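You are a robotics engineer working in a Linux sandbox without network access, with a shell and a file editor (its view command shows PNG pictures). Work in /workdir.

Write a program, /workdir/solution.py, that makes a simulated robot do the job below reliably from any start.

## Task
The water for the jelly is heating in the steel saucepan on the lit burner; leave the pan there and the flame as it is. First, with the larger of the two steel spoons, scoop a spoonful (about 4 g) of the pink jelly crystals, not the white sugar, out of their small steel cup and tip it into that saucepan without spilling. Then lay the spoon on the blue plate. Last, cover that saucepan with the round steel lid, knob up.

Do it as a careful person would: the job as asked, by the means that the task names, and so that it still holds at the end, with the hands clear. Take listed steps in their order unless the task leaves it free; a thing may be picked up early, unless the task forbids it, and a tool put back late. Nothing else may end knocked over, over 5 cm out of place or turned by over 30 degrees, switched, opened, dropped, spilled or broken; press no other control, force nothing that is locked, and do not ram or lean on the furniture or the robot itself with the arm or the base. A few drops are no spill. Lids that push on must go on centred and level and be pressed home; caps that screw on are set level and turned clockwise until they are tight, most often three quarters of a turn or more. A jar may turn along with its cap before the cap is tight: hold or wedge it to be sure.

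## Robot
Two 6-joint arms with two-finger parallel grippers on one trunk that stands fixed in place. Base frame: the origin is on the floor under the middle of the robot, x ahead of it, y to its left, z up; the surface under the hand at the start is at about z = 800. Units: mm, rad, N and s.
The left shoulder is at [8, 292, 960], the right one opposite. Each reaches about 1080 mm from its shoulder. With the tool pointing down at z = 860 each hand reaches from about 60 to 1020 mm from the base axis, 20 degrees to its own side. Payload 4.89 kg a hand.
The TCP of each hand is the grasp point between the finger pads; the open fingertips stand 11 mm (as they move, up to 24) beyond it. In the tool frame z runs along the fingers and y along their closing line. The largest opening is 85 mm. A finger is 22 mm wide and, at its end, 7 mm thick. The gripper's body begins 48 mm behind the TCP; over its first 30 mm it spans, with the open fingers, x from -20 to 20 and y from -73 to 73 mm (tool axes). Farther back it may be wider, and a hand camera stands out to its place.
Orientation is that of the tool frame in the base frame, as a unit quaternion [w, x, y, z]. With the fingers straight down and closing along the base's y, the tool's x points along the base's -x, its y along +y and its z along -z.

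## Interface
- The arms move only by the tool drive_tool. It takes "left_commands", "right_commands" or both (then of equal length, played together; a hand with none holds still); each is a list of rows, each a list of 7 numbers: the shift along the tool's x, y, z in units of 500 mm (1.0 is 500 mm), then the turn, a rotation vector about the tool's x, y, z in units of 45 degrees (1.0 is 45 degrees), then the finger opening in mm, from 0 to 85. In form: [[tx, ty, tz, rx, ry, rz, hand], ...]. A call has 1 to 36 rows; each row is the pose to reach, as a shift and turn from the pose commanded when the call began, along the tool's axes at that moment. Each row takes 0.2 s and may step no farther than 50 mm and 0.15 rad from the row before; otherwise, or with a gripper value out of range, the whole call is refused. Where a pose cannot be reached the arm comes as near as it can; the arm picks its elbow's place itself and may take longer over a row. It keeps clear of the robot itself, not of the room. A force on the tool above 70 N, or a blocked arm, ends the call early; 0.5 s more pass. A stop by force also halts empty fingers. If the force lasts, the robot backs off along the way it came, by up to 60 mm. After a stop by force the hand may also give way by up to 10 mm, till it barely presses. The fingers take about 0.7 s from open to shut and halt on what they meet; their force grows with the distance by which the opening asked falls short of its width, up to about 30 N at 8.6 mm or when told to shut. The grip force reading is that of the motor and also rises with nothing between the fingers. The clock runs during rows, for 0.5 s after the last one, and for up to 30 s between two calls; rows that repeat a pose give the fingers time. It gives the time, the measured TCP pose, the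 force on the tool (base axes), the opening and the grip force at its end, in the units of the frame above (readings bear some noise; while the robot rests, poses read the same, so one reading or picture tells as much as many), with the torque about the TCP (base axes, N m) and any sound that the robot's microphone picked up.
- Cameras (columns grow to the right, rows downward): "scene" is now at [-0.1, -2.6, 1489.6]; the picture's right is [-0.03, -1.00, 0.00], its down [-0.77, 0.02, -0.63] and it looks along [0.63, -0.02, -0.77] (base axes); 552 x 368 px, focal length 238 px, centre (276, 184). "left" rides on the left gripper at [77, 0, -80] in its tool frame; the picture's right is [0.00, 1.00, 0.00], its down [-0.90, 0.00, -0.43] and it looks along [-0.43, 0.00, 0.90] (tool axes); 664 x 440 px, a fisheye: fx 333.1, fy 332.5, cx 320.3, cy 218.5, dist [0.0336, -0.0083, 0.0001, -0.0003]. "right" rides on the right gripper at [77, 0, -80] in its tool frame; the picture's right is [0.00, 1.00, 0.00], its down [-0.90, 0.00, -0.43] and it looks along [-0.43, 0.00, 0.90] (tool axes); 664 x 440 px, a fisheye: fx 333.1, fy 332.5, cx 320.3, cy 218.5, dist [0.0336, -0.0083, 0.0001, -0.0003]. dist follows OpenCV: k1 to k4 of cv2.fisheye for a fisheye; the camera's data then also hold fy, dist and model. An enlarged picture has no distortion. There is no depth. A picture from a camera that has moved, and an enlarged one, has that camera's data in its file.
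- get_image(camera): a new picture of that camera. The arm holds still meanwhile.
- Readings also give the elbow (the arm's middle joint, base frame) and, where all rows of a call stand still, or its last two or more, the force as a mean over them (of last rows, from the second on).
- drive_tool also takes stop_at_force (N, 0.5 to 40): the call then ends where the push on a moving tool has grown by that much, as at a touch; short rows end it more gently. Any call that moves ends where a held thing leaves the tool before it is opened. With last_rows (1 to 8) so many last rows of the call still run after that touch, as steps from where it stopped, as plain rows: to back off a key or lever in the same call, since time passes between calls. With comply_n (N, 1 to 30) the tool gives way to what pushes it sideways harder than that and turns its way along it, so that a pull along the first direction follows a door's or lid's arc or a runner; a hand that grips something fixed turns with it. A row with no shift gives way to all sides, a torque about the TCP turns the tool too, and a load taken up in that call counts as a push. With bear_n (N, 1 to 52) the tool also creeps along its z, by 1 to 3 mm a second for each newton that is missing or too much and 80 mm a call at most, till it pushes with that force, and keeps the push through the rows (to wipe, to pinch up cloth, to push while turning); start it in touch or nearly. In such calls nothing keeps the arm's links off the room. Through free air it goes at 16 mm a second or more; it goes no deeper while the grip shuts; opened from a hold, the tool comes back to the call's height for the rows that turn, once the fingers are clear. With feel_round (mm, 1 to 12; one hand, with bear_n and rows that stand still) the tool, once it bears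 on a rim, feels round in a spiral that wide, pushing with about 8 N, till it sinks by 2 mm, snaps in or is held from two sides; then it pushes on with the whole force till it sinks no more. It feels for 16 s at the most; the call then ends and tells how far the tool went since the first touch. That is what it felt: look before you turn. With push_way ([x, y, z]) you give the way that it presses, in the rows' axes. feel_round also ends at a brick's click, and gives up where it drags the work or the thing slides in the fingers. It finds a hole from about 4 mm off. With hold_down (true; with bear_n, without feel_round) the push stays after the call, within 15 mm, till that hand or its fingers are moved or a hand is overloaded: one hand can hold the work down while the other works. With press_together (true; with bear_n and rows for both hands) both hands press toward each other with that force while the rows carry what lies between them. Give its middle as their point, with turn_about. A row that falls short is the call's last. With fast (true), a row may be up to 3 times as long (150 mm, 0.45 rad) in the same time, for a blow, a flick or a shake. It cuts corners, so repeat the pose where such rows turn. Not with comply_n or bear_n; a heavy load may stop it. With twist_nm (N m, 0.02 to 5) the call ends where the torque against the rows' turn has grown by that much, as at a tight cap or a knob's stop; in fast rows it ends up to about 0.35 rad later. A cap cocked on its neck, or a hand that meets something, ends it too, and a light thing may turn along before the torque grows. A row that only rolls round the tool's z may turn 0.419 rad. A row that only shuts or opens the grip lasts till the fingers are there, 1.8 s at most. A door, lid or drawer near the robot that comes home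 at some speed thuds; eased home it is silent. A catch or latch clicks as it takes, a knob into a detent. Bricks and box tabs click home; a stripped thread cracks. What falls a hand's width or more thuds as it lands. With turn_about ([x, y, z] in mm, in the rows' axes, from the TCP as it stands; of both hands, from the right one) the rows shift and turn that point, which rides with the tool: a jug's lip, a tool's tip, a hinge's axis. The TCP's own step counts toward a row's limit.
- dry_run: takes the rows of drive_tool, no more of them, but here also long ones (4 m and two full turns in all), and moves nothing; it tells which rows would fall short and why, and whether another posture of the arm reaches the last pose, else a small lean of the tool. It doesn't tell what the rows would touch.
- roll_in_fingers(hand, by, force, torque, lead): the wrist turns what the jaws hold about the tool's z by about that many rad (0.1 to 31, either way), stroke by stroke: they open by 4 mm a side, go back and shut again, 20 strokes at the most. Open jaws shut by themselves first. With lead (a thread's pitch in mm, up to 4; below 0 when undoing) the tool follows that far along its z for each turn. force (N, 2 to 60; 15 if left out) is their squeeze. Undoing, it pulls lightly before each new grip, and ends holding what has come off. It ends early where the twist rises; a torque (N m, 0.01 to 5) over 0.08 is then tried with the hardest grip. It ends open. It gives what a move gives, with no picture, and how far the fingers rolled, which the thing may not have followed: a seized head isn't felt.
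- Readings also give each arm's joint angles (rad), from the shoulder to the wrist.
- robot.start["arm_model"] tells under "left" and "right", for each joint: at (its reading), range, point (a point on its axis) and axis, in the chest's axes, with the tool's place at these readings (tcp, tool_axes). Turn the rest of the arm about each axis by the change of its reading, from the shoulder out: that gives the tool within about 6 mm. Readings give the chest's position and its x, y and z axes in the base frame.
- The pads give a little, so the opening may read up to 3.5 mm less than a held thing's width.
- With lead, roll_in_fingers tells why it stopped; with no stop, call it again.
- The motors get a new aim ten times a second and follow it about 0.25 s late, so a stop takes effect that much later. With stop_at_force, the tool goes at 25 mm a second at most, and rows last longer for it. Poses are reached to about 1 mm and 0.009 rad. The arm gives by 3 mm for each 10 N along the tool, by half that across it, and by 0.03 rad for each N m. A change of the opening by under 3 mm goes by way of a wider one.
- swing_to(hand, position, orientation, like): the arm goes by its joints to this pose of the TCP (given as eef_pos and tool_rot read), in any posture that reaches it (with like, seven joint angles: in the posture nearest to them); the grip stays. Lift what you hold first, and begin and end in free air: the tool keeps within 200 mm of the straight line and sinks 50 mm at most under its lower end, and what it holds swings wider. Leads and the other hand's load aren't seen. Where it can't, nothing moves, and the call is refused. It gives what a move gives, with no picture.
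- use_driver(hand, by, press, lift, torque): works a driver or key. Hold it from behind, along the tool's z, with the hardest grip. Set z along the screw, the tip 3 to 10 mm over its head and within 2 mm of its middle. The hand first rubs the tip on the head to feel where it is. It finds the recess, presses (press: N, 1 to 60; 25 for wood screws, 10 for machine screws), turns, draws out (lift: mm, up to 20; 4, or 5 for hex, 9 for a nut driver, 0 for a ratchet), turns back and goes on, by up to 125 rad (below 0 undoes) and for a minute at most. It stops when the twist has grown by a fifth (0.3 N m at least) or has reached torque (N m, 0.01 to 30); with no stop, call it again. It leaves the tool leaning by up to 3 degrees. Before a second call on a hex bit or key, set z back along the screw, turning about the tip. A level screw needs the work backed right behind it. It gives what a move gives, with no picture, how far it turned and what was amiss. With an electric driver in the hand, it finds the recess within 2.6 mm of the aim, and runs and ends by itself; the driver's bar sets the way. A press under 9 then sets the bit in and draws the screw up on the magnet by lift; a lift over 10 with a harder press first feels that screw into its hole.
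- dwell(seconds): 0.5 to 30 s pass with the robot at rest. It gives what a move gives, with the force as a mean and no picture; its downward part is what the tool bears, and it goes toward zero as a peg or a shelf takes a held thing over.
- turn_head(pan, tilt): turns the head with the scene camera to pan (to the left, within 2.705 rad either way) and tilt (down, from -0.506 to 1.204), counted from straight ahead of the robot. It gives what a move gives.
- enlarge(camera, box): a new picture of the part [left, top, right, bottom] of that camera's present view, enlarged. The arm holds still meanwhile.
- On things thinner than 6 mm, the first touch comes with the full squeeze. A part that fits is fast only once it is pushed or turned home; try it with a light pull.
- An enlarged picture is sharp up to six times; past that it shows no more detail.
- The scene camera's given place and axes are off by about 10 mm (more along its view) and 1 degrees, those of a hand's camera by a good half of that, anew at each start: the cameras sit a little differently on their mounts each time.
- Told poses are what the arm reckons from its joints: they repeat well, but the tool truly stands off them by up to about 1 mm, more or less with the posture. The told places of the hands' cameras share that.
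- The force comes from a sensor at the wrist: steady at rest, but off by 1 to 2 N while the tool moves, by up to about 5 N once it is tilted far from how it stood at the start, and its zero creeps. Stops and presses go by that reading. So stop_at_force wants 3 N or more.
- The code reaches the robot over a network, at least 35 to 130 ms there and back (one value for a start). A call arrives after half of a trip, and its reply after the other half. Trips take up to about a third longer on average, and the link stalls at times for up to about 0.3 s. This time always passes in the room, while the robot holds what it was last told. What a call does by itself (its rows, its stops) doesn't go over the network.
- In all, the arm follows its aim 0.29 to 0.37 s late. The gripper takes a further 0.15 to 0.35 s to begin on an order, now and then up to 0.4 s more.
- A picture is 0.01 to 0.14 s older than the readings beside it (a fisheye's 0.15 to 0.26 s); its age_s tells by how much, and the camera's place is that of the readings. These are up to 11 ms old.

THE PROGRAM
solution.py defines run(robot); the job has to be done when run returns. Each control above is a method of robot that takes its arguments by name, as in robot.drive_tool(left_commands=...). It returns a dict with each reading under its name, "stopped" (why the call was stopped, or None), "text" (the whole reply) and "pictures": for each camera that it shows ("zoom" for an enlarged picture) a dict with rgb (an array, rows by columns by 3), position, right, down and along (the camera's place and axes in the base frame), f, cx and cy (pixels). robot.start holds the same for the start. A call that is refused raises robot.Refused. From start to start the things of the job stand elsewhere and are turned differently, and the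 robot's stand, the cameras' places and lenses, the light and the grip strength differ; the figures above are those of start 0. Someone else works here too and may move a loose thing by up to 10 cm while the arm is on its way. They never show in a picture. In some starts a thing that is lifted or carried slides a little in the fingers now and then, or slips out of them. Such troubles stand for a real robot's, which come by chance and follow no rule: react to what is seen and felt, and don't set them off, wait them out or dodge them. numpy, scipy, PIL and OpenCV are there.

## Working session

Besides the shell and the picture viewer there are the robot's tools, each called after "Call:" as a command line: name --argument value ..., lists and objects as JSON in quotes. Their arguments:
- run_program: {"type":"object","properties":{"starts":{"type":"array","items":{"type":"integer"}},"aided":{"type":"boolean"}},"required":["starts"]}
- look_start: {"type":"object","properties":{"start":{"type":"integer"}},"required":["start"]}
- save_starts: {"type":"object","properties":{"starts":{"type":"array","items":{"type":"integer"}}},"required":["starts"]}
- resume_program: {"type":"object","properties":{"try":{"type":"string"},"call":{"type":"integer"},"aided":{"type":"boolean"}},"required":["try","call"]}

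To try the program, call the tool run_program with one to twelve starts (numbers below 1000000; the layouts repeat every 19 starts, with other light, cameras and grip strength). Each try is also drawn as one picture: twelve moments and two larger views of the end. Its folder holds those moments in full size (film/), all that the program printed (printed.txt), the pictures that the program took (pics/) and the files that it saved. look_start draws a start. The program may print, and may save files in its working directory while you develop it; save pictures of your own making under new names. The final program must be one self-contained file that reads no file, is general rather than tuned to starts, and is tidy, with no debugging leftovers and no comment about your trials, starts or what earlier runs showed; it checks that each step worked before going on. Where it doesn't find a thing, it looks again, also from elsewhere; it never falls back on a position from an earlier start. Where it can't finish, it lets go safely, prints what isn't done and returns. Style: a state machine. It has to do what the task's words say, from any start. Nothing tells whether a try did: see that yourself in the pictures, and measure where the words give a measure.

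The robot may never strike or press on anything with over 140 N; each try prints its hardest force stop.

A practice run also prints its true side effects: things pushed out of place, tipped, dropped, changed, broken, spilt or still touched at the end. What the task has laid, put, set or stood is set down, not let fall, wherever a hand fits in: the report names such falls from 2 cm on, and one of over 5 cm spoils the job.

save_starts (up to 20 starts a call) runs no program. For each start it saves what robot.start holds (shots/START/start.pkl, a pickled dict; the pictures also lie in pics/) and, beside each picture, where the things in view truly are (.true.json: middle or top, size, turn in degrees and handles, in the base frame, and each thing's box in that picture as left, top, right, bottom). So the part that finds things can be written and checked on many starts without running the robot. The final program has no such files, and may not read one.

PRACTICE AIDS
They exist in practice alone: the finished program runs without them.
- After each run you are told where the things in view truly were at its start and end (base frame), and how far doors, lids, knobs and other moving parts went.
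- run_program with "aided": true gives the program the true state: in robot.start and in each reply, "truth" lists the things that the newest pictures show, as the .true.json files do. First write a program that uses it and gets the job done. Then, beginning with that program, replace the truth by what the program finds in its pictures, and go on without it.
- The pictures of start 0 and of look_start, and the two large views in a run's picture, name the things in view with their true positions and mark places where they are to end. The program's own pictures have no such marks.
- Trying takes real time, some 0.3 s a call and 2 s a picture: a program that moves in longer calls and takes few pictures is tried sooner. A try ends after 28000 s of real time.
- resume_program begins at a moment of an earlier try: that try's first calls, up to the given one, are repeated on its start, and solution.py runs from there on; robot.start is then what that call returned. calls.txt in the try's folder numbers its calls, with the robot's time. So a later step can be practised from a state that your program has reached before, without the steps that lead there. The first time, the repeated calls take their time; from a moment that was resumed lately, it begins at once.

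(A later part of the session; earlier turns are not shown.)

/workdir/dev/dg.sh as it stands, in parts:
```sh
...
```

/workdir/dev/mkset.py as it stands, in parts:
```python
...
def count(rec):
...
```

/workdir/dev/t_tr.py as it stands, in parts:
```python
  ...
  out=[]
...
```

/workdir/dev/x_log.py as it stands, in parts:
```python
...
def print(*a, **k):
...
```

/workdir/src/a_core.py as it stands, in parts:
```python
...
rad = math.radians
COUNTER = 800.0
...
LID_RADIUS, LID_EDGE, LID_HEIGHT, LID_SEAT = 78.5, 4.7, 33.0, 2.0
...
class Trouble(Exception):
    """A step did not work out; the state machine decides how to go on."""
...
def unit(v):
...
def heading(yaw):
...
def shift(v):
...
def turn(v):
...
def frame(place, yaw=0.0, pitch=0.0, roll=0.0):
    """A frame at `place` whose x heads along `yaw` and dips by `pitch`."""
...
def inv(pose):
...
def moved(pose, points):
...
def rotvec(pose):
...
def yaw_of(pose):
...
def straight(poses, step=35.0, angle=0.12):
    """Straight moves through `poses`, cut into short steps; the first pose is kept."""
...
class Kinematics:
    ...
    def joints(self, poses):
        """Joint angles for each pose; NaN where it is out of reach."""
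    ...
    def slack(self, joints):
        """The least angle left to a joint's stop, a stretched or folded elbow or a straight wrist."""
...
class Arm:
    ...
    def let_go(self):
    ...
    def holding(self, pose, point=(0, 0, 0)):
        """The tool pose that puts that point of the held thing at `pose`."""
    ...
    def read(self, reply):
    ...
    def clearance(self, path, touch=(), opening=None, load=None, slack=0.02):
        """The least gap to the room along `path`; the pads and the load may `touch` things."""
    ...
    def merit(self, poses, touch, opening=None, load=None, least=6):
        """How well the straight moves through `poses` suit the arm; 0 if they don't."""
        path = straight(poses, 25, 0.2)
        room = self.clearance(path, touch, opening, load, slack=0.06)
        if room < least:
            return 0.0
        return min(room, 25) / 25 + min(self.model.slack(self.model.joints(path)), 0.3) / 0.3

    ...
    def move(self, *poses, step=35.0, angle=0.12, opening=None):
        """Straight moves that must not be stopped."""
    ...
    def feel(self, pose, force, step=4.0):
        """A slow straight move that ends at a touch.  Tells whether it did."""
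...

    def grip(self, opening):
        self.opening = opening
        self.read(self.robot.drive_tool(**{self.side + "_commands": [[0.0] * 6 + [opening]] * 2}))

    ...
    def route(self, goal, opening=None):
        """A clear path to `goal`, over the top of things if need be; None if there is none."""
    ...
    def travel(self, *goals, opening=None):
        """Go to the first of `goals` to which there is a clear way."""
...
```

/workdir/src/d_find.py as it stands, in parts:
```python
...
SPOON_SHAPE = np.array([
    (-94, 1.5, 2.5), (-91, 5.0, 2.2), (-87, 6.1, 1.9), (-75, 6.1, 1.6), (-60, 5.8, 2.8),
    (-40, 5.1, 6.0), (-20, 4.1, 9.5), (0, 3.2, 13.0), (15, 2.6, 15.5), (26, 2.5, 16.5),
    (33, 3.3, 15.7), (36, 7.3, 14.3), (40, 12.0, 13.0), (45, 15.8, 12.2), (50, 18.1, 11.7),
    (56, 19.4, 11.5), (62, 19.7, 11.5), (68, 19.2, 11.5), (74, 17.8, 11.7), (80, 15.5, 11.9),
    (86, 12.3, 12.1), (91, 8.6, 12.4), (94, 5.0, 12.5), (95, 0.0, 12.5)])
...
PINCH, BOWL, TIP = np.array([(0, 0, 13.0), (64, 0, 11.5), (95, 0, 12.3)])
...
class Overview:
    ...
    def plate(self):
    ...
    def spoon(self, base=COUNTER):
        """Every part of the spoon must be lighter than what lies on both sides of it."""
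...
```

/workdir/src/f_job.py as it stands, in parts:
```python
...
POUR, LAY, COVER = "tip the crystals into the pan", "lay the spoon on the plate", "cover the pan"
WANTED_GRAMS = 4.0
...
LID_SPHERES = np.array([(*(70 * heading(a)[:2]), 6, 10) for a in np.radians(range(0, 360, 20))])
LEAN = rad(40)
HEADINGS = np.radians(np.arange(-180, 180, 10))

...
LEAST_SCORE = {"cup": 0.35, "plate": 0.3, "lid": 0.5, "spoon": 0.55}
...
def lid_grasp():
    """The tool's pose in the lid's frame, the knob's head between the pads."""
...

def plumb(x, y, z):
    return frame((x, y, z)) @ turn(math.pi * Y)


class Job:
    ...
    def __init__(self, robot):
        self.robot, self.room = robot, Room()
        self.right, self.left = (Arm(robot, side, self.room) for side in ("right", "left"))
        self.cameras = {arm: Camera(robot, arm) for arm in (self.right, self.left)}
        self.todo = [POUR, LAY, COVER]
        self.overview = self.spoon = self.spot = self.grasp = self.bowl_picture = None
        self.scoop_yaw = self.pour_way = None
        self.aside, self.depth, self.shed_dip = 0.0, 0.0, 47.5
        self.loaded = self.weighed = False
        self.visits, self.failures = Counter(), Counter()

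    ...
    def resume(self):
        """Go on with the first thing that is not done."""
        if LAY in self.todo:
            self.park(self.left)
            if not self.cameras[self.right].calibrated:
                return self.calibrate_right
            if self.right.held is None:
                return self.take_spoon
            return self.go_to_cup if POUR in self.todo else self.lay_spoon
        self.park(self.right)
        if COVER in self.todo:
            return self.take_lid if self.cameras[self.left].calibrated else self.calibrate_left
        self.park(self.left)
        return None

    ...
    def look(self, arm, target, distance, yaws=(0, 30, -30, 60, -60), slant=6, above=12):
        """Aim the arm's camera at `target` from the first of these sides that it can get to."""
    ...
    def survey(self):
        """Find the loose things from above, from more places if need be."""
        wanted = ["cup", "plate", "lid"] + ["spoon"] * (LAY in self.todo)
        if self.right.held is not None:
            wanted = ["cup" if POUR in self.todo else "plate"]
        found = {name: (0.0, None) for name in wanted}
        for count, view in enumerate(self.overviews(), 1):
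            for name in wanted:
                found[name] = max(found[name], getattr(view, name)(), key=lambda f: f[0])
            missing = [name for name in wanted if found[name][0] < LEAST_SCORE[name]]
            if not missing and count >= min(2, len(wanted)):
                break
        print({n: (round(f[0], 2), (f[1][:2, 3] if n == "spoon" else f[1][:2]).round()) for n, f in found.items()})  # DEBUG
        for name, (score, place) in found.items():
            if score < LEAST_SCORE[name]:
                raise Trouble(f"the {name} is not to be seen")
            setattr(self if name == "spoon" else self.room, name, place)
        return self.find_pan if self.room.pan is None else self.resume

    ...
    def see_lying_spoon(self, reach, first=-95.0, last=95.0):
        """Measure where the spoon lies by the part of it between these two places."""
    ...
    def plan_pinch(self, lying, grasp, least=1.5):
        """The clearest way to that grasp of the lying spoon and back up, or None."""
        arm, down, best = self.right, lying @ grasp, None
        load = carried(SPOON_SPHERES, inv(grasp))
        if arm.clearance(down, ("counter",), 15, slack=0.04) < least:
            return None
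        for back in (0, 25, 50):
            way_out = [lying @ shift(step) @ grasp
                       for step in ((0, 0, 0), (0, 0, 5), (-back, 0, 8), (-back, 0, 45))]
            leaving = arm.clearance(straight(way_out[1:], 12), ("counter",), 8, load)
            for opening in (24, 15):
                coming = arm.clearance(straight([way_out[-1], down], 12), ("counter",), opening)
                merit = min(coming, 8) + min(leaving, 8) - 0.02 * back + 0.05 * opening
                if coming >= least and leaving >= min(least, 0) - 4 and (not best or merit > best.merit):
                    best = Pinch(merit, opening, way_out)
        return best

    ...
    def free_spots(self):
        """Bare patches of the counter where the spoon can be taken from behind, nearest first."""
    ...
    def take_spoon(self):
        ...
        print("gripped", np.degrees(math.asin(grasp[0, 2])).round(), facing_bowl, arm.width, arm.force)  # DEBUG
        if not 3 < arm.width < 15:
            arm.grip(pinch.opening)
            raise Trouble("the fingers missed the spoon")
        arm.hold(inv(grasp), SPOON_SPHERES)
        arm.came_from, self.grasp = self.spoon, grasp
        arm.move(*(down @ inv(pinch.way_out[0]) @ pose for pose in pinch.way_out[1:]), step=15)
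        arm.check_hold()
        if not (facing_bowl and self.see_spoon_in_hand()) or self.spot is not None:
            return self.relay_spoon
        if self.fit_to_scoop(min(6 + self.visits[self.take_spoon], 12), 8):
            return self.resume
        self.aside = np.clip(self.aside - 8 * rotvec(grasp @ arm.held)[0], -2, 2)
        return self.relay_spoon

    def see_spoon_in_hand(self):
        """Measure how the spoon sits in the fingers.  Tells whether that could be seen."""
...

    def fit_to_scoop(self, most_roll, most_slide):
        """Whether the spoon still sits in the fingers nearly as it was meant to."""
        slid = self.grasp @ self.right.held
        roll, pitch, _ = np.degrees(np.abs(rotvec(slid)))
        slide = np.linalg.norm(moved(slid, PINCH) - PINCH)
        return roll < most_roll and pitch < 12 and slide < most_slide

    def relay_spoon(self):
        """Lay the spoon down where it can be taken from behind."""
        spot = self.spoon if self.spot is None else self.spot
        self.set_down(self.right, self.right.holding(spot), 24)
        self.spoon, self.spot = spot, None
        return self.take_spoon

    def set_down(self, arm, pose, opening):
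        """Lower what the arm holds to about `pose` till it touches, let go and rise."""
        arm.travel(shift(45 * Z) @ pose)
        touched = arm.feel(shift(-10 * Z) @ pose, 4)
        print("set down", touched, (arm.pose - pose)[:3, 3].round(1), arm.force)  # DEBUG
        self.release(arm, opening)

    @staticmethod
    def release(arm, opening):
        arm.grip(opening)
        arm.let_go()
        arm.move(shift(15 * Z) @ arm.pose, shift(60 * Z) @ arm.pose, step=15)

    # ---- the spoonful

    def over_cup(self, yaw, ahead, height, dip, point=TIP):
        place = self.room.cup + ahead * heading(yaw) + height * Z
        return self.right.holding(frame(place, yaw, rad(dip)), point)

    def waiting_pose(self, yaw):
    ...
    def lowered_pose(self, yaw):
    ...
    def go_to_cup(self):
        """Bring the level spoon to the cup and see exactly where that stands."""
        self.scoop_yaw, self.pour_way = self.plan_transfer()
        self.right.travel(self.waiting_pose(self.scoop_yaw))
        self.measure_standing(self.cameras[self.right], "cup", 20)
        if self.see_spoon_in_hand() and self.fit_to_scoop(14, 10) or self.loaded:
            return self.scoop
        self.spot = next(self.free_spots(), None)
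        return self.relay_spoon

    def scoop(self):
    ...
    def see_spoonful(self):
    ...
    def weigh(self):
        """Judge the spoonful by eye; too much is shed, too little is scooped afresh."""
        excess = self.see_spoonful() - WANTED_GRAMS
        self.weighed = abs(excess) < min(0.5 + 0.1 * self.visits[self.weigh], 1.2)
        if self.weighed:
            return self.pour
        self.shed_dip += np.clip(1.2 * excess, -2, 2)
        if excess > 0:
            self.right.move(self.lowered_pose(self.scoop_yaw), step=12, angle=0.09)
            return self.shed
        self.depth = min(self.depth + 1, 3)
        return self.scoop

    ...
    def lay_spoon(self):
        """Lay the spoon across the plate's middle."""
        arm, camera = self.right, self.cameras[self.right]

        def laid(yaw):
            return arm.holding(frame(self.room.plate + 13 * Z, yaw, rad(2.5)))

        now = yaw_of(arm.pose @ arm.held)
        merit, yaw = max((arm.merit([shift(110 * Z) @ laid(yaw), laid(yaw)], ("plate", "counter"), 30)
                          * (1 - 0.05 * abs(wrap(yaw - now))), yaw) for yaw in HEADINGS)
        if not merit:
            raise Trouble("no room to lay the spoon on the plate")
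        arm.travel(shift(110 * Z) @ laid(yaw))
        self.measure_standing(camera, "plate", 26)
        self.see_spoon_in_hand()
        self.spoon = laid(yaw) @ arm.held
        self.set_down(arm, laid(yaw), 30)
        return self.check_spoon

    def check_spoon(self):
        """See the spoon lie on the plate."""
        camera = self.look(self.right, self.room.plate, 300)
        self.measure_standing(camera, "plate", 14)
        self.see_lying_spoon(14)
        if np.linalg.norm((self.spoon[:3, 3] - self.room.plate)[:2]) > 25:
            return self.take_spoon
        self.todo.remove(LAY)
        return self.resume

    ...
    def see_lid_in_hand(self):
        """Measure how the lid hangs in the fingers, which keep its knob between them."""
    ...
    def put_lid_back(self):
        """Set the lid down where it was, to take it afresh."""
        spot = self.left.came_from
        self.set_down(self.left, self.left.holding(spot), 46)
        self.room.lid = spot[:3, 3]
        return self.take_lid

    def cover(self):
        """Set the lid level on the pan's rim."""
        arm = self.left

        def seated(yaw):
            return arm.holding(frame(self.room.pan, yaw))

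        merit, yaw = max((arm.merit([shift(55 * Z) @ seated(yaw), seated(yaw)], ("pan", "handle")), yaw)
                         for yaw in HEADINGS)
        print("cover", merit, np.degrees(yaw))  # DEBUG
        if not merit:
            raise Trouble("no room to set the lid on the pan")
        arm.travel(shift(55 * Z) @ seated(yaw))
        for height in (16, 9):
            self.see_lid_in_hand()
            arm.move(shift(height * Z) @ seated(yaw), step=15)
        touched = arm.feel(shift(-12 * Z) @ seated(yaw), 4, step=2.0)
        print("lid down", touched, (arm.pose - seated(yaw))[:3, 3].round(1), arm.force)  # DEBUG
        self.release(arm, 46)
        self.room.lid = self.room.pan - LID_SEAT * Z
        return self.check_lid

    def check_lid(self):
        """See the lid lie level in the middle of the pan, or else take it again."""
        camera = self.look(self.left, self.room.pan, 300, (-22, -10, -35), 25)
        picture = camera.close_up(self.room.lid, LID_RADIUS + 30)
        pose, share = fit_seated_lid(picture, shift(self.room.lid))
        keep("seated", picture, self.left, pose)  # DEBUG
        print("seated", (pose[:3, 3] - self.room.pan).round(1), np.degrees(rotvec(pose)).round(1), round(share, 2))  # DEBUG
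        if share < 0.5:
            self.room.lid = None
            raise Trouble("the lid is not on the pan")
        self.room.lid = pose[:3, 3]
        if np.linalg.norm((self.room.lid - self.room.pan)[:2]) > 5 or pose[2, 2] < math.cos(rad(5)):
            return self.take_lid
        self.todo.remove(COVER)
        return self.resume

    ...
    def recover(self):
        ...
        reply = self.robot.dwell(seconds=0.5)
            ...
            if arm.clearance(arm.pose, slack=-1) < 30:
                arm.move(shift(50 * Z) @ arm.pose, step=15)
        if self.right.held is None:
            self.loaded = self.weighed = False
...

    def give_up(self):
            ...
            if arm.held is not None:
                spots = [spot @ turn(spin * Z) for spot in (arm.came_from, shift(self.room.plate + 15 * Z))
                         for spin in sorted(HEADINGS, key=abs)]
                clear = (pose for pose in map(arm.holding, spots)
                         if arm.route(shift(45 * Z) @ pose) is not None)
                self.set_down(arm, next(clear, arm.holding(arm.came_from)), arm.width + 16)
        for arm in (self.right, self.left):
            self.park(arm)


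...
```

```bash
cd /workdir && cp -r src dev/src_v5 && python3 - <<'EOF'
p='src/a_core.py'; s=open(p).read()
def rep(a,b):
    global s
    assert s.count(a)==1,(s.count(a),a)
    s=s.replace(a,b)
rep("return min(room, 25) / 25 + min(self.model.slack(self.model.joints(path)), 0.3) / 0.3",
    "return math.tanh(room / 20) + math.tanh(self.model.slack(self.model.joints(path)) / 0.3)")
rep('''    def grip(self, opening):''','''    def rise(self, height):
        """Go straight up, or also back toward the shoulder where that is out of reach."""
        homeward = unit((self.model.base @ self.model.mirror[:3, :3] - self.pose[:3, 3]) * (1, 1, 0))
        for back in (0, 20, 50):
            way = [shift(15 * Z) @ self.pose, shift(height * Z + back * homeward) @ self.pose]
            if self.model.slack(self.model.joints(way)) > 0:
                break
        self.move(*way, step=15)

    def grip(self, opening):''')
open(p,'w').write(s)

p='src/f_job.py'; s=open(p).read()
rep("0.0, 0.0, 47.5","0.0, 0.0, 48.4")
rep('''            missing = [name for name in wanted if found[name][0] < LEAST_SCORE[name]]
            if not missing and count >= min(2, len(wanted)):
                break
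''','''            doubtful = [name for name in wanted if found[name][0] < 1.2 * LEAST_SCORE[name]]
            if not doubtful and count >= min(2, len(wanted)):
                break
''')
rep('''            if score < LEAST_SCORE[name]:
                raise Trouble(f"the {name} is not to be seen")
            setattr(self if name == "spoon" else self.room, name, place)
''','''            if score >= LEAST_SCORE[name]:
                setattr(self if name == "spoon" else self.room, name, place)
            elif name == "lid" and self.visits[self.cover]:
                return self.check_lid
            else:
                raise Trouble(f"the {name} is not to be seen")
''')
rep('''        if self.fit_to_scoop(min(6 + self.visits[self.take_spoon], 12), 8):
            return self.resume
''','''        if self.fit_to_scoop(min(7 + self.visits[self.take_spoon], 12)):
            return self.resume
''')
rep('''    def fit_to_scoop(self, most_roll, most_slide):
        """Whether the spoon still sits in the fingers nearly as it was meant to."""
        slid = self.grasp @ self.right.held
        roll, pitch, _ = np.degrees(np.abs(rotvec(slid)))
        slide = np.linalg.norm(moved(slid, PINCH) - PINCH)
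        return roll < most_roll and pitch < 12 and slide < most_slide
''','''    def fit_to_scoop(self, most_roll=14):
        """Whether the spoon sits nearly as it was meant to, and well within the pads."""
        roll, pitch, _ = np.degrees(np.abs(rotvec(self.grasp @ self.right.held)))
        along, _, height = moved(inv(self.right.held), PAD_CORNER)
        bite = np.interp(along, SPOON_SHAPE[:, 0], SPOON_SHAPE[:, 2]) - height
        print("bite", round(bite, 1), round(along, 1))  # DEBUG
        least_bite = max(6.5 - 0.5 * self.visits[self.unload], 4)
        return roll < most_roll and pitch < 15 and bite > least_bite and -25 < along < 20
''')
rep("LEAN = rad(40)\n","LEAN, PAD_CORNER = rad(40), (-11, 0, 24)\n")
rep('''        self.set_down(self.right, self.right.holding(spot), 24)
        self.spoon, self.spot = spot, None
''','''        self.set_down(self.right, [self.right.holding(spot), spot @ self.grasp], 24)
        self.spoon, self.spot = spot, None
''')
rep('''    def set_down(self, arm, pose, opening):
        """Lower what the arm holds to about `pose` till it touches, let go and rise."""
        arm.travel(shift(45 * Z) @ pose)
        touched = arm.feel(shift(-10 * Z) @ pose, 4)
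        print("set down", touched, (arm.pose - pose)[:3, 3].round(1), arm.force)  # DEBUG
        self.release(arm, opening)

    @staticmethod
    def release(arm, opening):
        arm.grip(opening)
        arm.let_go()
        arm.move(shift(15 * Z) @ arm.pose, shift(60 * Z) @ arm.pose, step=15)
''','''    def set_down(self, arm, poses, opening):
        """At the first of `poses` in reach, lower what the arm holds till it touches; let go."""
        arm.travel(*(shift(45 * Z) @ pose for pose in poses))
        before = arm.pose  # DEBUG
        touched = arm.feel(shift(-55 * Z) @ arm.pose, 4)
        print("set down", touched, ((arm.pose - before)[:3, 3] + 45 * Z).round(1), arm.force)  # DEBUG
        self.release(arm, opening)

    @staticmethod
    def release(arm, opening):
        arm.grip(opening)
        arm.let_go()
        arm.rise(60)
''')
rep('''    def over_cup(self, yaw, ahead, height, dip, point=TIP):
        place = self.room.cup + ahead * heading(yaw) + height * Z
        return self.right.holding(frame(place, yaw, rad(dip)), point)
''','''    def over_cup(self, yaw, ahead, height, dip, point=TIP, roll=0):
        place = self.room.cup + ahead * heading(yaw) + height * Z
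        return self.right.holding(frame(place, yaw, rad(dip), rad(roll)), point)
''')
rep('''        if self.see_spoon_in_hand() and self.fit_to_scoop(14, 10) or self.loaded:
            return self.scoop
        self.spot = next(self.free_spots(), None)
        return self.relay_spoon
''','''        return self.scoop if self.see_spoon_in_hand() and self.fit_to_scoop() else self.unload

    def unload(self):
        """Let the crystals run back into the cup, so that the spoon can be taken afresh."""
        arm, yaw = self.right, self.scoop_yaw
        if self.loaded:
            ways = [[self.lowered_pose(yaw), self.over_cup(yaw, 8, 43, 50),
                     self.over_cup(yaw, 5, 42, dip, roll=roll)]
                    for dip, roll in ((70, 0), (58, 40), (58, -40))]
            way = max(ways, key=lambda way: arm.merit(way, ("cup", "counter")))
            arm.move(*way, *way[1::-1], step=10, angle=0.07)
            self.loaded = False
        arm.move(self.waiting_pose(yaw))
        self.spot = next(self.free_spots(), None)
        return self.relay_spoon
''')
rep('''        self.see_spoon_in_hand()
        self.loaded = True
''','''        self.see_spoon_in_hand()
        if not self.fit_to_scoop():
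            return self.unload
        self.loaded = True
''')
rep('''        excess = self.see_spoonful() - WANTED_GRAMS
''','''        excess = self.see_spoonful() - WANTED_GRAMS
        if not self.fit_to_scoop():
            return self.unload
''')
rep("self.set_down(arm, laid(yaw), 30)","self.set_down(arm, [laid(yaw + spin) for spin in sorted(HEADINGS, key=abs)], 30)")
rep("self.set_down(self.left, self.left.holding(spot), 46)","self.set_down(self.left, [self.left.holding(spot), spot @ lid_grasp()], 46)")
rep('''        merit, yaw = max((arm.merit([shift(55 * Z) @ seated(yaw), seated(yaw)], ("pan", "handle")), yaw)
                         for yaw in HEADINGS)
        print("cover", merit, np.degrees(yaw))  # DEBUG
        if not merit:
            raise Trouble("no room to set the lid on the pan")
        arm.travel(shift(55 * Z) @ seated(yaw))
        for height in (16, 9):
            self.see_lid_in_hand()
            arm.move(shift(height * Z) @ seated(yaw), step=15)
''','''        def merit(yaw):
            return arm.merit([shift(55 * Z) @ seated(yaw), seated(yaw)], ("pan", "handle"))

        yaw = max(HEADINGS, key=merit)
        print("cover", merit(yaw), np.degrees(yaw))  # DEBUG
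        if not merit(yaw):
            raise Trouble("no room to set the lid on the pan")
        arm.travel(shift(55 * Z) @ seated(yaw))
        for height in (16, 9):
            self.see_lid_in_hand()
            if not merit(yaw):
                return self.cover
            arm.move(shift(height * Z) @ seated(yaw), step=15)
''')
rep('''        self.release(arm, 46)
        self.room.lid = self.room.pan - LID_SEAT * Z
        return self.check_lid
''','''        self.release(arm, 46)
        return self.check_lid
''')
rep('''        camera = self.look(self.left, self.room.pan, 300, (-22, -10, -35), 25)
''','''        self.room.lid = self.room.pan - LID_SEAT * Z
        camera = self.look(self.left, self.room.pan, 300, (-22, -10, -35), 25)
''')
rep("                arm.move(shift(50 * Z) @ arm.pose, step=15)\n","                arm.rise(50)\n")
rep('''                spots = [spot @ turn(spin * Z) for spot in (arm.came_from, shift(self.room.plate + 15 * Z))
                         for spin in sorted(HEADINGS, key=abs)]
                clear = (pose for pose in map(arm.holding, spots)
                         if arm.route(shift(45 * Z) @ pose) is not None)
                self.set_down(arm, next(clear, arm.holding(arm.came_from)), arm.width + 16)
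''','''                spots = [arm.came_from, *(frame(self.room.plate + 15 * Z, yaw) for yaw in HEADINGS)]
                self.set_down(arm, [arm.holding(spot) for spot in spots], arm.width + 16)
''')
open(p,'w').write(s)
EOF
dev/build.sh dev/x_log.py; grep -n "def lay_spoon" -A22 src/f_job.py
```

```text
1507 solution.py
501:    def lay_spoon(self):
502-        """Lay the spoon across the plate's middle."""
503-        arm, camera = self.right, self.cameras[self.right]
504-
505-        def laid(yaw):
506-            return arm.holding(frame(self.room.plate + 13 * Z, yaw, rad(2.5)))
507-
508-        now = yaw_of(arm.pose @ arm.held)
509-        merit, yaw = max((arm.merit([shift(110 * Z) @ laid(yaw), laid(yaw)], ("plate", "counter"), 30)
510-                          * (1 - 0.05 * abs(wrap(yaw - now))), yaw) for yaw in HEADINGS)
511-        if not merit:
512-            raise Trouble("no room to lay the spoon on the plate")
513-        arm.travel(shift(110 * Z) @ laid(yaw))
514-        self.measure_standing(camera, "plate", 26)
515-        self.see_spoon_in_hand()
516-        self.spoon = laid(yaw) @ arm.held
517-        self.set_down(arm, [laid(yaw + spin) for spin in sorted(HEADINGS, key=abs)], 30)
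518-        return self.check_spoon
519-
520-    def check_spoon(self):
521-        """See the spoon lie on the plate."""
522-        camera = self.look(self.right, self.room.plate, 300)
523-        self.measure_standing(camera, "plate", 14)
```

```bash
cd /workdir && python3 - <<'EOF'
def rep(a,b):
    global s
    assert s.count(a)==1,(s.count(a),a)
    s=s.replace(a,b)
p='src/f_job.py'; s=open(p).read()
rep("self.set_down(arm, [laid(yaw + spin) for spin in sorted(HEADINGS, key=abs)], 30)","self.set_down(arm, [laid(yaw)], 30)")
rep('''            if self.right.held is None:
                return self.take_spoon
''','''            if self.right.held is None:
                laid = POUR not in self.todo and self.off_plate() < 40
                return self.check_spoon if laid else self.take_spoon
''')
rep('''        def laid(yaw):
            return arm.holding(frame(self.room.plate + 13 * Z, yaw, rad(2.5)))
''','''        def laid(yaw):
            return arm.holding(on_plate(self.room.plate, yaw))
''')
rep('''        self.spoon = laid(yaw) @ arm.held
''','''        self.spoon = on_plate(self.room.plate, yaw)
''')
rep('''        self.see_lying_spoon(14)
        if np.linalg.norm((self.spoon[:3, 3] - self.room.plate)[:2]) > 25:
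            return self.take_spoon
''','''        self.see_lying_spoon(14)
        if self.off_plate() > 40:
            return self.take_spoon
''')
rep('''    def check_spoon(self):
''','''    def off_plate(self):
        return np.linalg.norm((self.spoon[:3, 3] - self.room.plate)[:2])

    def check_spoon(self):
''')
rep('''def plumb(x, y, z):
''','''def on_plate(place, yaw):
    """The pose of the spoon where it lies across the plate."""
    return frame((*place[:2], COUNTER + 13), yaw, rad(2.5))


def plumb(x, y, z):
''')
rep('''                raise Trouble(f"the {name} is not to be seen")
''','''                raise Trouble(f"the {name} is not to be seen")
        if "spoon" in found and self.off_plate() < 70:
            self.spoon = on_plate(self.spoon[:3, 3], yaw_of(self.spoon))
''')
rep('''        if arm.clearance(down, ("counter",), 15, slack=0.04) < least:
''','''        under = ("counter", "plate") if lying[2, 3] > COUNTER + 5 else ("counter",)
        if arm.clearance(down, under, 15, slack=0.04) < least:
''')
rep('''straight(way_out[1:], 12), ("counter",), 8, load)''','''straight(way_out[1:], 12), under, 8, load)''')
rep('''straight([way_out[-1], down], 12), ("counter",), opening)''','''straight([way_out[-1], down], 12), under, opening)''')
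rep("frame(self.room.plate + 15 * Z, yaw) for yaw in HEADINGS","on_plate(self.room.plate, yaw) for yaw in HEADINGS")
open(p,'w').write(s)
EOF
dev/build.sh dev/x_log.py; cd dev; (timeout 280 python3 t_tr.py | head -1 > /tmp/tr.txt &); timeout 300 python3 t_mc.py 2 3 | tail -4; sleep 5; cat /tmp/tr.txt
```

```text
1519 solution.py
57 57 6
```

```bash
sleep 45; cat /tmp/tr.txt; pkill -f t_tr.py
```

```text
0 0:866 17/13 1.9 80>80- | 1:916 5/10 1.9 0>-20+ | 2:866 17/13 1.9 80>80- | 3:816 10/15 1.9 80>80- | 4:866 13/11 1.9 80>80- | 5:866 11/13 1.9 0>-20+ | 6:916 12/10 1.9 80>60- | 7:866 9/11 1.9 80>80- | 8:866 8/11 1.9 90>80- | 9:816 15/15 1.9 -20>-20+ | 10:816 9/15 1.9 90>90- | 11:816 12/13 1.9 90>90- | 12:866 16/13 1.9 80>80- | 13:866 14/11 1.9 70>70- | 14:866 12/13 1.9 80>80- | 15:866 13/13 1.9 80>80- | 16:816 7/13 1.9 90>90- | 17:866 11/11 1.9 80>80- | 18:866 8/13 1.9 80>80-
```

Call:
run_program --starts '[96,84,90,91,92,93,94,95]'

```text
start 96: the program ran to its end; ended at 256 s after 123 calls; force stops 0; side effects: none; picture: runs/024_start96/film.png
truly, at the start (base frame, mm): steel spoon middle [601.0, -66.0, 809.0], turned 26.0 degrees; steel cup of jelly crystals middle [649.0, 79.0, 821.0], turned 169.0 degrees; steel saucepan middle [847.0, 6.0, 970.0], turned 175.0 degrees; side plate middle [575.0, -282.0, 810.0], turned 145.0 degrees; saucepan lid middle [528.0, 299.0, 816.0], turned -44.0 degrees
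truly, at the end (base frame, mm): steel spoon middle [575.0, -281.0, 822.0], turned -60.0 degrees; steel cup of jelly crystals middle [649.0, 79.0, 821.0], turned 169.0 degrees; steel saucepan middle [847.0, 6.0, 970.0], turned 175.0 degrees; side plate middle [575.0, -282.0, 810.0], turned 145.0 degrees; saucepan lid middle [916.0, 0.0, 1006.0], turned 2.0 degrees
truly, parts that move: left burner knob turns from 0 (shut) to 140 (open) degrees: 90 at the start, 90 to 90 on the way, 90 at the end; right burner knob turns from 0 (shut) to 140 (open) degrees: 0 at the start, 0 to 0 on the way, 0 at the end; right crockery cupboard door turns from 0 (shut) to 108 (open) degrees: 0 at the start, 0 to 0 on the way, 0 at the end
take_lid: what was held has slipped out
Done.

start 84: the program ran to its end; ended at 351 s after 150 calls; force stops 0; side effects: none; picture: runs/024_start84/film.png
truly, at the start (base frame, mm): steel spoon middle [428.0, 12.0, 809.0], turned 79.0 degrees; steel cup of jelly crystals middle [452.0, 285.0, 821.0], turned 143.0 degrees; steel saucepan middle [797.0, 56.0, 970.0], turned 175.0 degrees; side plate middle [549.0, -230.0, 810.0], turned 85.0 degrees; saucepan lid middle [448.0, 552.0, 816.0], turned -70.0 degrees; left burner knob middle [679.0, 53.0, 856.0], turned to 90.0 degrees (shut 0.0, open 140.0)
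truly, at the end (base frame, mm): steel spoon middle [551.0, -231.0, 822.0], turned 101.0 degrees; steel cup of jelly crystals middle [452.0, 285.0, 821.0], turned 143.0 degrees; steel saucepan middle [797.0, 56.0, 970.0], turned 175.0 degrees; side plate middle [549.0, -230.0, 810.0], turned 85.0 degrees; saucepan lid middle [864.0, 52.0, 1006.0], turned -32.0 degrees
truly, parts that move: left burner knob turns from 0 (shut) to 140 (open) degrees: 90 at the start, 90 to 90 on the way, 90 at the end; right burner knob turns from 0 (shut) to 140 (open) degrees: 0 at the start, 0 to 0 on the way, 0 at the end; right crockery cupboard door turns from 0 (shut) to 108 (open) degrees: 0 at the start, 0 to 0 on the way, 0 at the end
take_spoon: right arm: the fingers are empty
take_spoon: what was held has slipped out
take_spoon: the spoon is not where it was
Done.

start 90: the program ran to its end; ended at 263 s after 120 calls; force stops 0; side effects: none; picture: runs/024_start90/film.png
truly, at the start (base frame, mm): steel spoon middle [578.0, 25.0, 809.0], turned 84.0 degrees; steel cup of jelly crystals middle [465.0, 105.0, 821.0], turned -70.0 degrees; steel saucepan middle [797.0, 6.0, 970.0], turned 175.0 degrees; side plate middle [454.0, -306.0, 810.0], turned 87.0 degrees; saucepan lid middle [532.0, 373.0, 816.0], turned -110.0 degrees
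truly, at the end (base frame, mm): steel spoon middle [455.0, -307.0, 822.0], turned 130.0 degrees; steel cup of jelly crystals middle [465.0, 105.0, 821.0], turned -70.0 degrees; steel saucepan middle [797.0, 6.0, 970.0], turned 175.0 degrees; side plate middle [454.0, -306.0, 810.0], turned 87.0 degrees; saucepan lid middle [864.0, 2.0, 1006.0], turned -67.0 degrees
truly, parts that move: left burner knob turns from 0 (shut) to 140 (open) degrees: 90 at the start, 90 to 90 on the way, 90 at the end; right burner knob turns from 0 (shut) to 140 (open) degrees: 0 at the start, 0 to 0 on the way, 0 at the end; right crockery cupboard door turns from 0 (shut) to 108 (open) degrees: 0 at the start, 0 to 0 on the way, 0 at the end; store cupboard door turns from 0 (shut) to 108 (open) degrees: 0 at the start, 0 to 0 on the way, 0 at the end
take_spoon: the spoon is not where it was
cover: what was held has slipped out
Done.

start 91: the program ran to its end; ended at 208 s after 93 calls; force stops 0; side effects: none; picture: runs/024_start91/film.png
truly, at the start (base frame, mm): steel spoon middle [553.0, -149.0, 809.0], turned 7.0 degrees; steel cup of jelly crystals middle [469.0, 93.0, 821.0], turned -2.0 degrees; steel saucepan middle [797.0, -44.0, 970.0], turned 175.0 degrees; side plate middle [540.0, -375.0, 810.0], turned 81.0 degrees; saucepan lid middle [541.0, 345.0, 816.0], turned 164.0 degrees
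truly, at the end (base frame, mm): steel spoon middle [541.0, -375.0, 823.0], turned 112.0 degrees; steel cup of jelly crystals middle [469.0, 93.0, 821.0], turned -2.0 degrees; steel saucepan middle [797.0, -44.0, 970.0], turned 175.0 degrees; side plate middle [540.0, -375.0, 810.0], turned 81.0 degrees; saucepan lid middle [864.0, -47.0, 1006.0], turned -166.0 degrees
truly, parts that move: left burner knob turns from 0 (shut) to 140 (open) degrees: 90 at the start, 90 to 90 on the way, 90 at the end; right burner knob turns from 0 (shut) to 140 (open) degrees: 0 at the start, 0 to 0 on the way, 0 at the end; right crockery cupboard door turns from 0 (shut) to 108 (open) degrees: 0 at the start, 0 to 0 on the way, 0 at the end; store cupboard door turns from 0 (shut) to 108 (open) degrees: 0 at the start, 0 to 0 on the way, 0 at the end
Done.

start 92: the program ran to its end; ended at 291 s after 126 calls; force stops 0; side effects: none; picture: runs/024_start92/film.png
truly, at the start (base frame, mm): steel spoon middle [472.0, 10.0, 809.0], turned 7.0 degrees; steel cup of jelly crystals middle [442.0, 241.0, 821.0], turned 41.0 degrees; steel saucepan middle [747.0, 56.0, 970.0], turned 175.0 degrees; side plate middle [480.0, -266.0, 810.0], turned 101.0 degrees; saucepan lid middle [420.0, 443.0, 816.0], turned -25.0 degrees
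truly, at the end (base frame, mm): steel spoon middle [481.0, -266.0, 823.0], turned 130.0 degrees; steel cup of jelly crystals middle [442.0, 241.0, 821.0], turned 41.0 degrees; steel saucepan middle [747.0, 56.0, 970.0], turned 175.0 degrees; side plate middle [480.0, -266.0, 810.0], turned 101.0 degrees; saucepan lid middle [814.0, 52.0, 1006.0], turned 45.0 degrees
truly, parts that move: left burner knob turns from 0 (shut) to 140 (open) degrees: 90 at the start, 90 to 90 on the way, 90 at the end; right burner knob turns from 0 (shut) to 140 (open) degrees: 0 at the start, 0 to 0 on the way, 0 at the end; right crockery cupboard door turns from 0 (shut) to 108 (open) degrees: 0 at the start, 0 to 0 on the way, 0 at the end
take_spoon: the spoon is not where it was
Done.

start 93: the program ran to its end; ended at 201 s after 93 calls; force stops 0; side effects: none; picture: runs/024_start93/film.png
truly, at the start (base frame, mm): steel spoon middle [548.0, -20.0, 809.0], turned 18.0 degrees; steel cup of jelly crystals middle [502.0, 171.0, 821.0], turned -47.0 degrees; steel saucepan middle [797.0, 56.0, 970.0], turned 175.0 degrees; side plate middle [472.0, -230.0, 810.0], turned -75.0 degrees; saucepan lid middle [542.0, 570.0, 816.0], turned 5.0 degrees; right burner knob middle [679.0, -302.0, 856.0], turned to 0.0 degrees (shut 0.0, open 140.0); left burner knob middle [679.0, 53.0, 856.0], turned to 90.0 degrees (shut 0.0, open 140.0)
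truly, at the end (base frame, mm): steel spoon middle [471.0, -231.0, 822.0], turned 119.0 degrees; steel cup of jelly crystals middle [502.0, 171.0, 821.0], turned -47.0 degrees; steel saucepan middle [797.0, 56.0, 970.0], turned 175.0 degrees; side plate middle [472.0, -230.0, 810.0], turned -75.0 degrees; saucepan lid middle [865.0, 51.0, 1006.0], turned 15.0 degrees
truly, parts that move: right burner knob turns from 0 (shut) to 140 (open) degrees: 0 at the start, 0 to 0 on the way, 0 at the end; left burner knob turns from 0 (shut) to 140 (open) degrees: 90 at the start, 90 to 90 on the way, 90 at the end; right crockery cupboard door turns from 0 (shut) to 108 (open) degrees: 0 at the start, 0 to 0 on the way, 0 at the end
Done.

start 94: the program ran to its end; ended at 199 s after 93 calls; force stops 0; side effects: none; picture: runs/024_start94/film.png
truly, at the start (base frame, mm): steel spoon middle [513.0, -18.0, 809.0], turned -7.0 degrees; steel cup of jelly crystals middle [406.0, 198.0, 821.0], turned 11.0 degrees; steel saucepan middle [797.0, 6.0, 970.0], turned 175.0 degrees; side plate middle [482.0, -248.0, 810.0], turned -152.0 degrees; saucepan lid middle [498.0, 394.0, 816.0], turned 145.0 degrees
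truly, at the end (base frame, mm): steel spoon middle [483.0, -249.0, 822.0], turned 131.0 degrees; steel cup of jelly crystals middle [406.0, 198.0, 821.0], turned 11.0 degrees; steel saucepan middle [797.0, 6.0, 970.0], turned 175.0 degrees; side plate middle [482.0, -248.0, 810.0], turned -152.0 degrees; saucepan lid middle [864.0, 1.0, 1006.0], turned -165.0 degrees
truly, parts that move: left burner knob turns from 0 (shut) to 140 (open) degrees: 90 at the start, 90 to 90 on the way, 90 at the end; right burner knob turns from 0 (shut) to 140 (open) degrees: 0 at the start, 0 to 0 on the way, 0 at the end; right crockery cupboard door turns from 0 (shut) to 108 (open) degrees: 0 at the start, 0 to 0 on the way, 0 at the end
Done.

start 95: the program ran to its end; ended at 234 s after 92 calls; force stops 0; side effects: none; picture: runs/024_start95/film.png
truly, at the start (base frame, mm): steel spoon middle [485.0, -45.0, 809.0], turned 3.0 degrees; steel cup of jelly crystals middle [496.0, 60.0, 821.0], turned 147.0 degrees; steel saucepan middle [797.0, 6.0, 970.0], turned 175.0 degrees; side plate middle [467.0, -272.0, 810.0], turned -16.0 degrees; saucepan lid middle [493.0, 371.0, 816.0], turned -9.0 degrees
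truly, at the end (base frame, mm): steel spoon middle [517.0, 5.0, 809.0], turned -2.0 degrees; steel cup of jelly crystals middle [496.0, 60.0, 821.0], turned 147.0 degrees; steel saucepan middle [797.0, 6.0, 970.0], turned 175.0 degrees; side plate middle [467.0, -272.0, 810.0], turned -16.0 degrees; saucepan lid middle [493.0, 371.0, 816.0], turned -9.0 degrees
truly, parts that move: left burner knob turns from 0 (shut) to 140 (open) degrees: 90 at the start, 90 to 90 on the way, 90 at the end; right burner knob turns from 0 (shut) to 140 (open) degrees: 0 at the start, 0 to 0 on the way, 0 at the end; right crockery cupboard door turns from 0 (shut) to 108 (open) degrees: 0 at the start, 0 to 0 on the way, 0 at the end
take_spoon: the spoon is not where it was
take_spoon: no room to grasp the spoon
take_spoon: no room to grasp the spoon
take_spoon: no room to grasp the spoon
take_spoon: no room to grasp the spoon
take_spoon: no room to grasp the spoon
Not done: tip the crystals into the pan; lay the spoon on the plate; cover the pan
```

```bash
cd /workdir && dev/dg.sh 024 1500; grep -h -o "bite.*" runs/024*/log.txt | paste -sd' ' | sed 's/bite//g'
```

```text
== 024_start84
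S(429,11,79)|S(429,12,79)|S(429,13,78)|G(40 True 7.3)|take_spoon: the fingers are empty|S(428,-4,82)|S(428,-2,82)|S(428,-1,82)|G(40 True 7.3)|take_spoon: SLIP|S(425,-10,82)|S(426,-8,82)|S(425,-8,82)|G(40 True 7.3)|H-1[15 -1 0]7.3|[relay_spoon]|S(428,-8,84)|S(418,-15,82)|take_spoon: the spoon is not where it was|S(502,-36,66)|S(502,-35,66)|S(503,-35,66)|G(40 True 7.3)|H-0[2 -1 -1]7.3|H-0[1 -0 -1]7.3|H-2[5 1 -1]7.3|[shed]|H-1[2 6 -1]7.3|= 3.77 0.0 48.4|H-1[-0 5 -1]7.3|= 3.44 0.0 48.4|H-1[2 6 -1]7.3|= 0.0 0.0 48.4|H-5[1 10 -1]6.8|S(552,-231,101)|G(-100 31.3)|LH [0.4 0.4 0.4] [-0 -0.4 0] 1.0 31.3|LH [-0.1 -0.7 -0.1] [6.7 0.4 0.1] 1.0 30.8|LH [-0.6 -0.1 -2.1] [5.9 -0.9 -0] 0.99 30.8|lid down True [-0.2 0.1 -2.2] [-0.8 1.6 -2.6]|seated [-0.3 0.5 -2] [-0.9 -0.5 -0] 0.81
== 024_start90
S(578,25,83)|S(570,14,83)|S(561,8,83)|take_spoon: the spoon is not where it was|S(537,-44,83)|S(537,-42,84)|G(40 True 7.2)|H-0[2 -1 1]7.2|H-1[2 -1 1]7.2|H-1[4 -1 1]7.2|[shed]|H-0[1 1 0]7.2|= 4.17 0.0 48.4|H-0[-0 1 1]7.2|= 4.17 0.0 48.4|H-1[-3 4 1]7.2|= 0.0 0.0 48.4|H-0[-1 5 -0]7.2|S(455,-307,130)|G(-100 30.8)|LH [-0.4 0.8 1.2] [-0.4 -0 0] 0.99 30.8|cover: SLIP|G(-100 31.2)|LH [0.7 1.1 -0.4] [-0.4 0.1 -0] 1.0 31.2|LH [-1.5 0.6 -2.3] [4.2 -1.2 -0.1] 0.95 30.8|LH [-1.1 0.8 -3] [4.2 -1.2 -0.1] 0.99 30.8|lid down True [-0.1 0.1 -2.7] [0.6 0.2 0.1]|seated [0 0 -2] [0.6 0.3 -0] 0.86
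== 024_start91
S(553,-148,6)|S(556,-147,6)|S(556,-148,6)|G(40 True 7.1)|H-2[-4 -1 0]7.1|H-2[-6 -1 -0]7.1|H-3[-2 -1 -1]7.1|[shed]|H-2[0 -1 -1]7.1|= 4.51 0.0 48.4|H-2[2 -1 -1]7.1|= 4.37 0.0 48.4|H-2[2 -1 -1]7.1|= 0.0 0.0 48.4|H-2[1 -1 -2]7.1|S(541,-375,111)|G(-100 31.2)|LH [0.8 0.8 -0.4] [-0.4 0.4 -0] 0.99 31.2|LH [0.4 0.8 0] [0 0.4 -0] 0.99 31.2|LH [0.4 0.4 -1.2] [0 -0 -0] 0.93 31.2|lid down True [-0.2 0.3 -3] [1 0.9 0.2]|seated [0 0.5 -2] [0.3 0.9 -0] 0.88
== 024_start92
S(473,9,7)|S(475,9,7)|S(472,12,7)|take_spoon: the spoon is not where it was|S(515,86,-1)|S(517,85,-1)|S(517,84,-0)|G(40 True 7.1)|H-1[14 -0 0]7.1|[relay_spoon]|S(517,83,0)|S(520,83,0)|S(520,82,1)|G(40 True 7.1)|H-2[4 -2 -2]7.1|H-3[4 -1 -1]6.9|H-4[5 -1 -1]6.9|[shed]|H-3[2 -1 -1]6.9|= 3.87 0.0 48.4|H-4[4 -2 -1]6.9|= 3.54 0.0 48.4|H-3[3 -1 -1]6.9|= 0.0 0.0 48.4|H-4[0 -2 -0]6.9|S(481,-266,130)|G(-130 30.4)|LH [1.3 0 1.2] [-0.8 0.9 -0] 1.0 30.4|LH [1.3 -0 0.8] [-0 0.4 -0] 1.0 30.4|LH [1.3 -0.4 -0] [-0.4 -0 -0] 0.99 30.4|lid down True [0.3 -0.4 -1.3] [-1.3 -0.1 3.1]|seated [0.3 0.5 -2] [0.2 0.6 0] 0.92
== 024_start93
S(547,-20,18)|S(549,-19,18)|S(550,-20,18)|G(40 True 7.1)|H-1[5 -2 -0]7.1|H-1[2 -1 1]7.1|H-1[-1 2 0]7.1|[shed]|H-1[0 5 0]7.1|= 3.62 0.0 48.4|H-2[-2 8 1]7.1|= 3.76 0.0 48.4|H-2[-1 9 0]7.1|= 0.0 0.0 48.4|H-7[-3 16 1]6.5|S(470,-231,119)|G(-70 30.4)|LH [1.2 -0.8 0.4] [-0 0.4 -0] 1.0 30.4|LH [-1.8 -0.5 -1.9] [-2.7 -1.3 0.1] 0.98 30.4|LH [-1.8 -0.4 -1.5] [-3.1 -0.9 0] 0.98 30.4|lid down True [0.5 -0.1 -1.4] [-0.8 -1.6 0.1]|seated [-0.3 0 -2] [-0.3 -0.3 0] 0.85
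== 024_start94
S(514,-17,-6)|S(515,-17,-7)|S(515,-18,-6)|G(40 True 7.2)|H-1[-2 -1 0]7.2|H-1[-1 -1 -0]7.2|H-2[0 -0 -0]7.2|[shed]|H-1[2 -1 -0]7.2|= 4.37 0.0 48.4|H-1[3 -1 -1]7.2|= 4.39 0.0 48.4|H-1[4 -1 -1]7.2|= 0.0 0.0 48.4|H-2[3 -1 -1]7.2|S(484,-248,130)|G(-110 30.4)|LH [0.8 1.1 -0] [-0.4 0.4 0] 1.0 30.4|LH [0.8 0.4 -0] [0.8 0.4 -0] 0.99 30.4|LH [0.8 0.8 -1.6] [-0 -0.4 -0] 0.87 30.4|lid down True [-0.5 -0.2 -3.2] [-1.2 0.2 2.1]|seated [0.5 -0.3 -2] [0.3 0.3 -0] 0.87
== 024_start95
S(486,-45,2)|S(488,-45,3)|S(484,-38,-4)|take_spoon: the spoon is not where it was|S(517,2,-2)|take_spoon: no room to grasp the spoon|S(518,2,-2)|take_spoon: no room to grasp the spoon|S(518,2,-2)|take_spoon: no room to grasp the spoon|S(517,4,-0)|take_spoon: no room to grasp the spoon|S(518,2,-2)|take_spoon: no room to grasp the spoon|[give_up]
== 024_start96
S(600,-66,25)|S(599,-66,25)|S(600,-66,26)|G(25 False 7.2)|[relay_spoon]|S(599,-66,6)|S(600,-64,5)|G(40 True 7.6)|H0[-7 -1 1]7.6|H0[-6 -1 0]7.6|H-0[-11 -0 1]7.6|[shed]|H1[-9 -0 2]7.2|= 4.6 0.0 48.4|[shed]|H1[-11 1 2]7.2|= 3.45 0.0 49.1|H1[-6 1 1]7.2|= 3.28 0.0 49.1|H-1[-2 1 0]7.2|= 0.0 0.0 49.1|H-1[1 6 -0]7.2|S(573,-281,-60)|G(-110 31.2)|take_lid: SLIP|G(-110 30.8)|LH [-0 0 0.8] [-0.4 0.4 -0] 1.0 30.8|LH [-0.8 0 -0.4] [0 0.4 -0] 0.94 30.8|LH [-1.2 0 -0.8] [-0.4 -0.4 -0] 0.88 30.8|lid down True [0.4 0.2 -2.1] [-0.1 0.6 -2.6]|seated [1.6 -1.1 -2] [0 0 0] 0.91
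 13.3 1.6  12.6 0.2  12.0 0.3  9.6 2.5  9.2 2.7  13.0 0.5  12.8 1.1  12.8 1.7  10.7 0.9  14.1 2.2  12.9 2.1  13.1 2.8  13.5 2.0  14.5 1.8  11.8 2.4  12.3 3.6  12.1 4.2  13.1 3.2  12.8 1.5  12.5 1.2  11.0 2.2  10.0 2.4  12.4 1.0  11.9 1.4  12.9 2.1  12.2 1.1  12.1 -0.4  10.7 -0.1  11.0 0.2  9.4 -0.9  11.1 -0.7
```

```bash
cd /workdir && head -24 runs/024_start95/log.txt | cut -c1-220; ls runs/024_start95/pics | grep png | paste -sd' '
```

```text
[survey] {'cup': (0.8, array([498.,  70.])), 'plate': (0.74, array([ 474., -274.])), 'lid': (0.82, array([496., 376.])), 'spoon': (0.74, array([490., -48.]))}
[find_pan] pan 0.73 [872.    2.  991.5]
[resume] [calibrate_right] view 1.0 view 1.0 view 1.0 view 1.0 calibrated [497.1  59.7 841.5] [-0.1 -2.5 -5.5] 0.44
measure pan 1.0 [8.666e+02 8.000e-01 9.915e+02] [-5.4 -1.2  0. ] 0.32
[take_spoon] lying roll -1.0 0.97 0.96 spoon [486.3 -45.3 800. ] 2.8 0.97
lying roll 0.0 0.84 0.84 spoon [488.3 -45.9 800. ] 3.1 0.84
aside 0.67
lying roll -25.0 0.07 0.22 spoon [484.  -38.7 800. ] -4.7 0.22
take_spoon: the spoon is not where it was
[recover] [survey] {'cup': (0.75, array([498.,  58.])), 'plate': (0.71, array([ 468., -274.])), 'lid': (0.83, array([494., 376.])), 'spoon': (0.81, array([518.,   4.]))}
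[resume] [take_spoon] lying roll -11.0 0.88 0.97 spoon [517.7   2.5 800. ] -2.0 0.97
measure cup 1.0 [496.3  59.4 841.5] [-1.7  1.4  0. ] 0.28
take_spoon: no room to grasp the spoon
[recover] [survey] {'cup': (0.74, array([498.,  58.])), 'plate': (0.71, array([ 470., -274.])), 'lid': (0.83, array([496., 376.])), 'spoon': (0.81, array([518.,   4.]))}
[resume] [take_spoon] lying roll -13.0 0.87 0.96 spoon [518.2   2.2 800. ] -2.1 0.96
measure cup 1.0 [496.7  59.5 841.5] [-1.3  1.5  0. ] 0.31
take_spoon: no room to grasp the spoon
[recover] [survey] {'cup': (0.75, array([498.,  58.])), 'plate': (0.71, array([ 468., -274.])), 'lid': (0.83, array([496., 376.])), 'spoon': (0.81, array([516.,   4.]))}
[resume] [take_spoon] lying roll -12.0 0.86 0.94 spoon [518.    2.5 800. ] -2.0 0.94
measure cup 1.0 [496.6  59.6 841.5] [-1.4  1.6  0. ] 0.27
take_spoon: no room to grasp the spoon
[recover] [survey] {'cup': (0.73, array([498.,  58.])), 'plate': (0.71, array([ 468., -274.])), 'lid': (0.83, array([496., 376.])), 'spoon': (0.82, array([518.,   4.]))}
[resume] [take_spoon] lying roll -13.0 0.9 0.95 spoon [517.5   4.5 800. ] -0.9 0.9
measure cup 1.0 [496.5  59.6 841.5] [-1.5  1.6  0. ] 0.27
000_left.png 000_right.png 000_scene.png 002_right.png 005_left.png 009_right.png 013_zoom.png 015_zoom.png 019_zoom.png 022_zoom.png 023_zoom.png 025_zoom.png 028_zoom.png 032_zoom.png 036_zoom.png 042_right.png 045_left.png 049_right.png 053_zoom.png 054_zoom.png 058_right.png 061_left.png 065_right.png 069_zoom.png 070_zoom.png 074_right.png 077_left.png 081_right.png 085_zoom.png 086_zoom.png 089_right.png 092_left.png 096_right.png 099_zoom.png 100_zoom.png 104_right.png 107_left.png 110_right.png 114_zoom.png 115_zoom.png
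```

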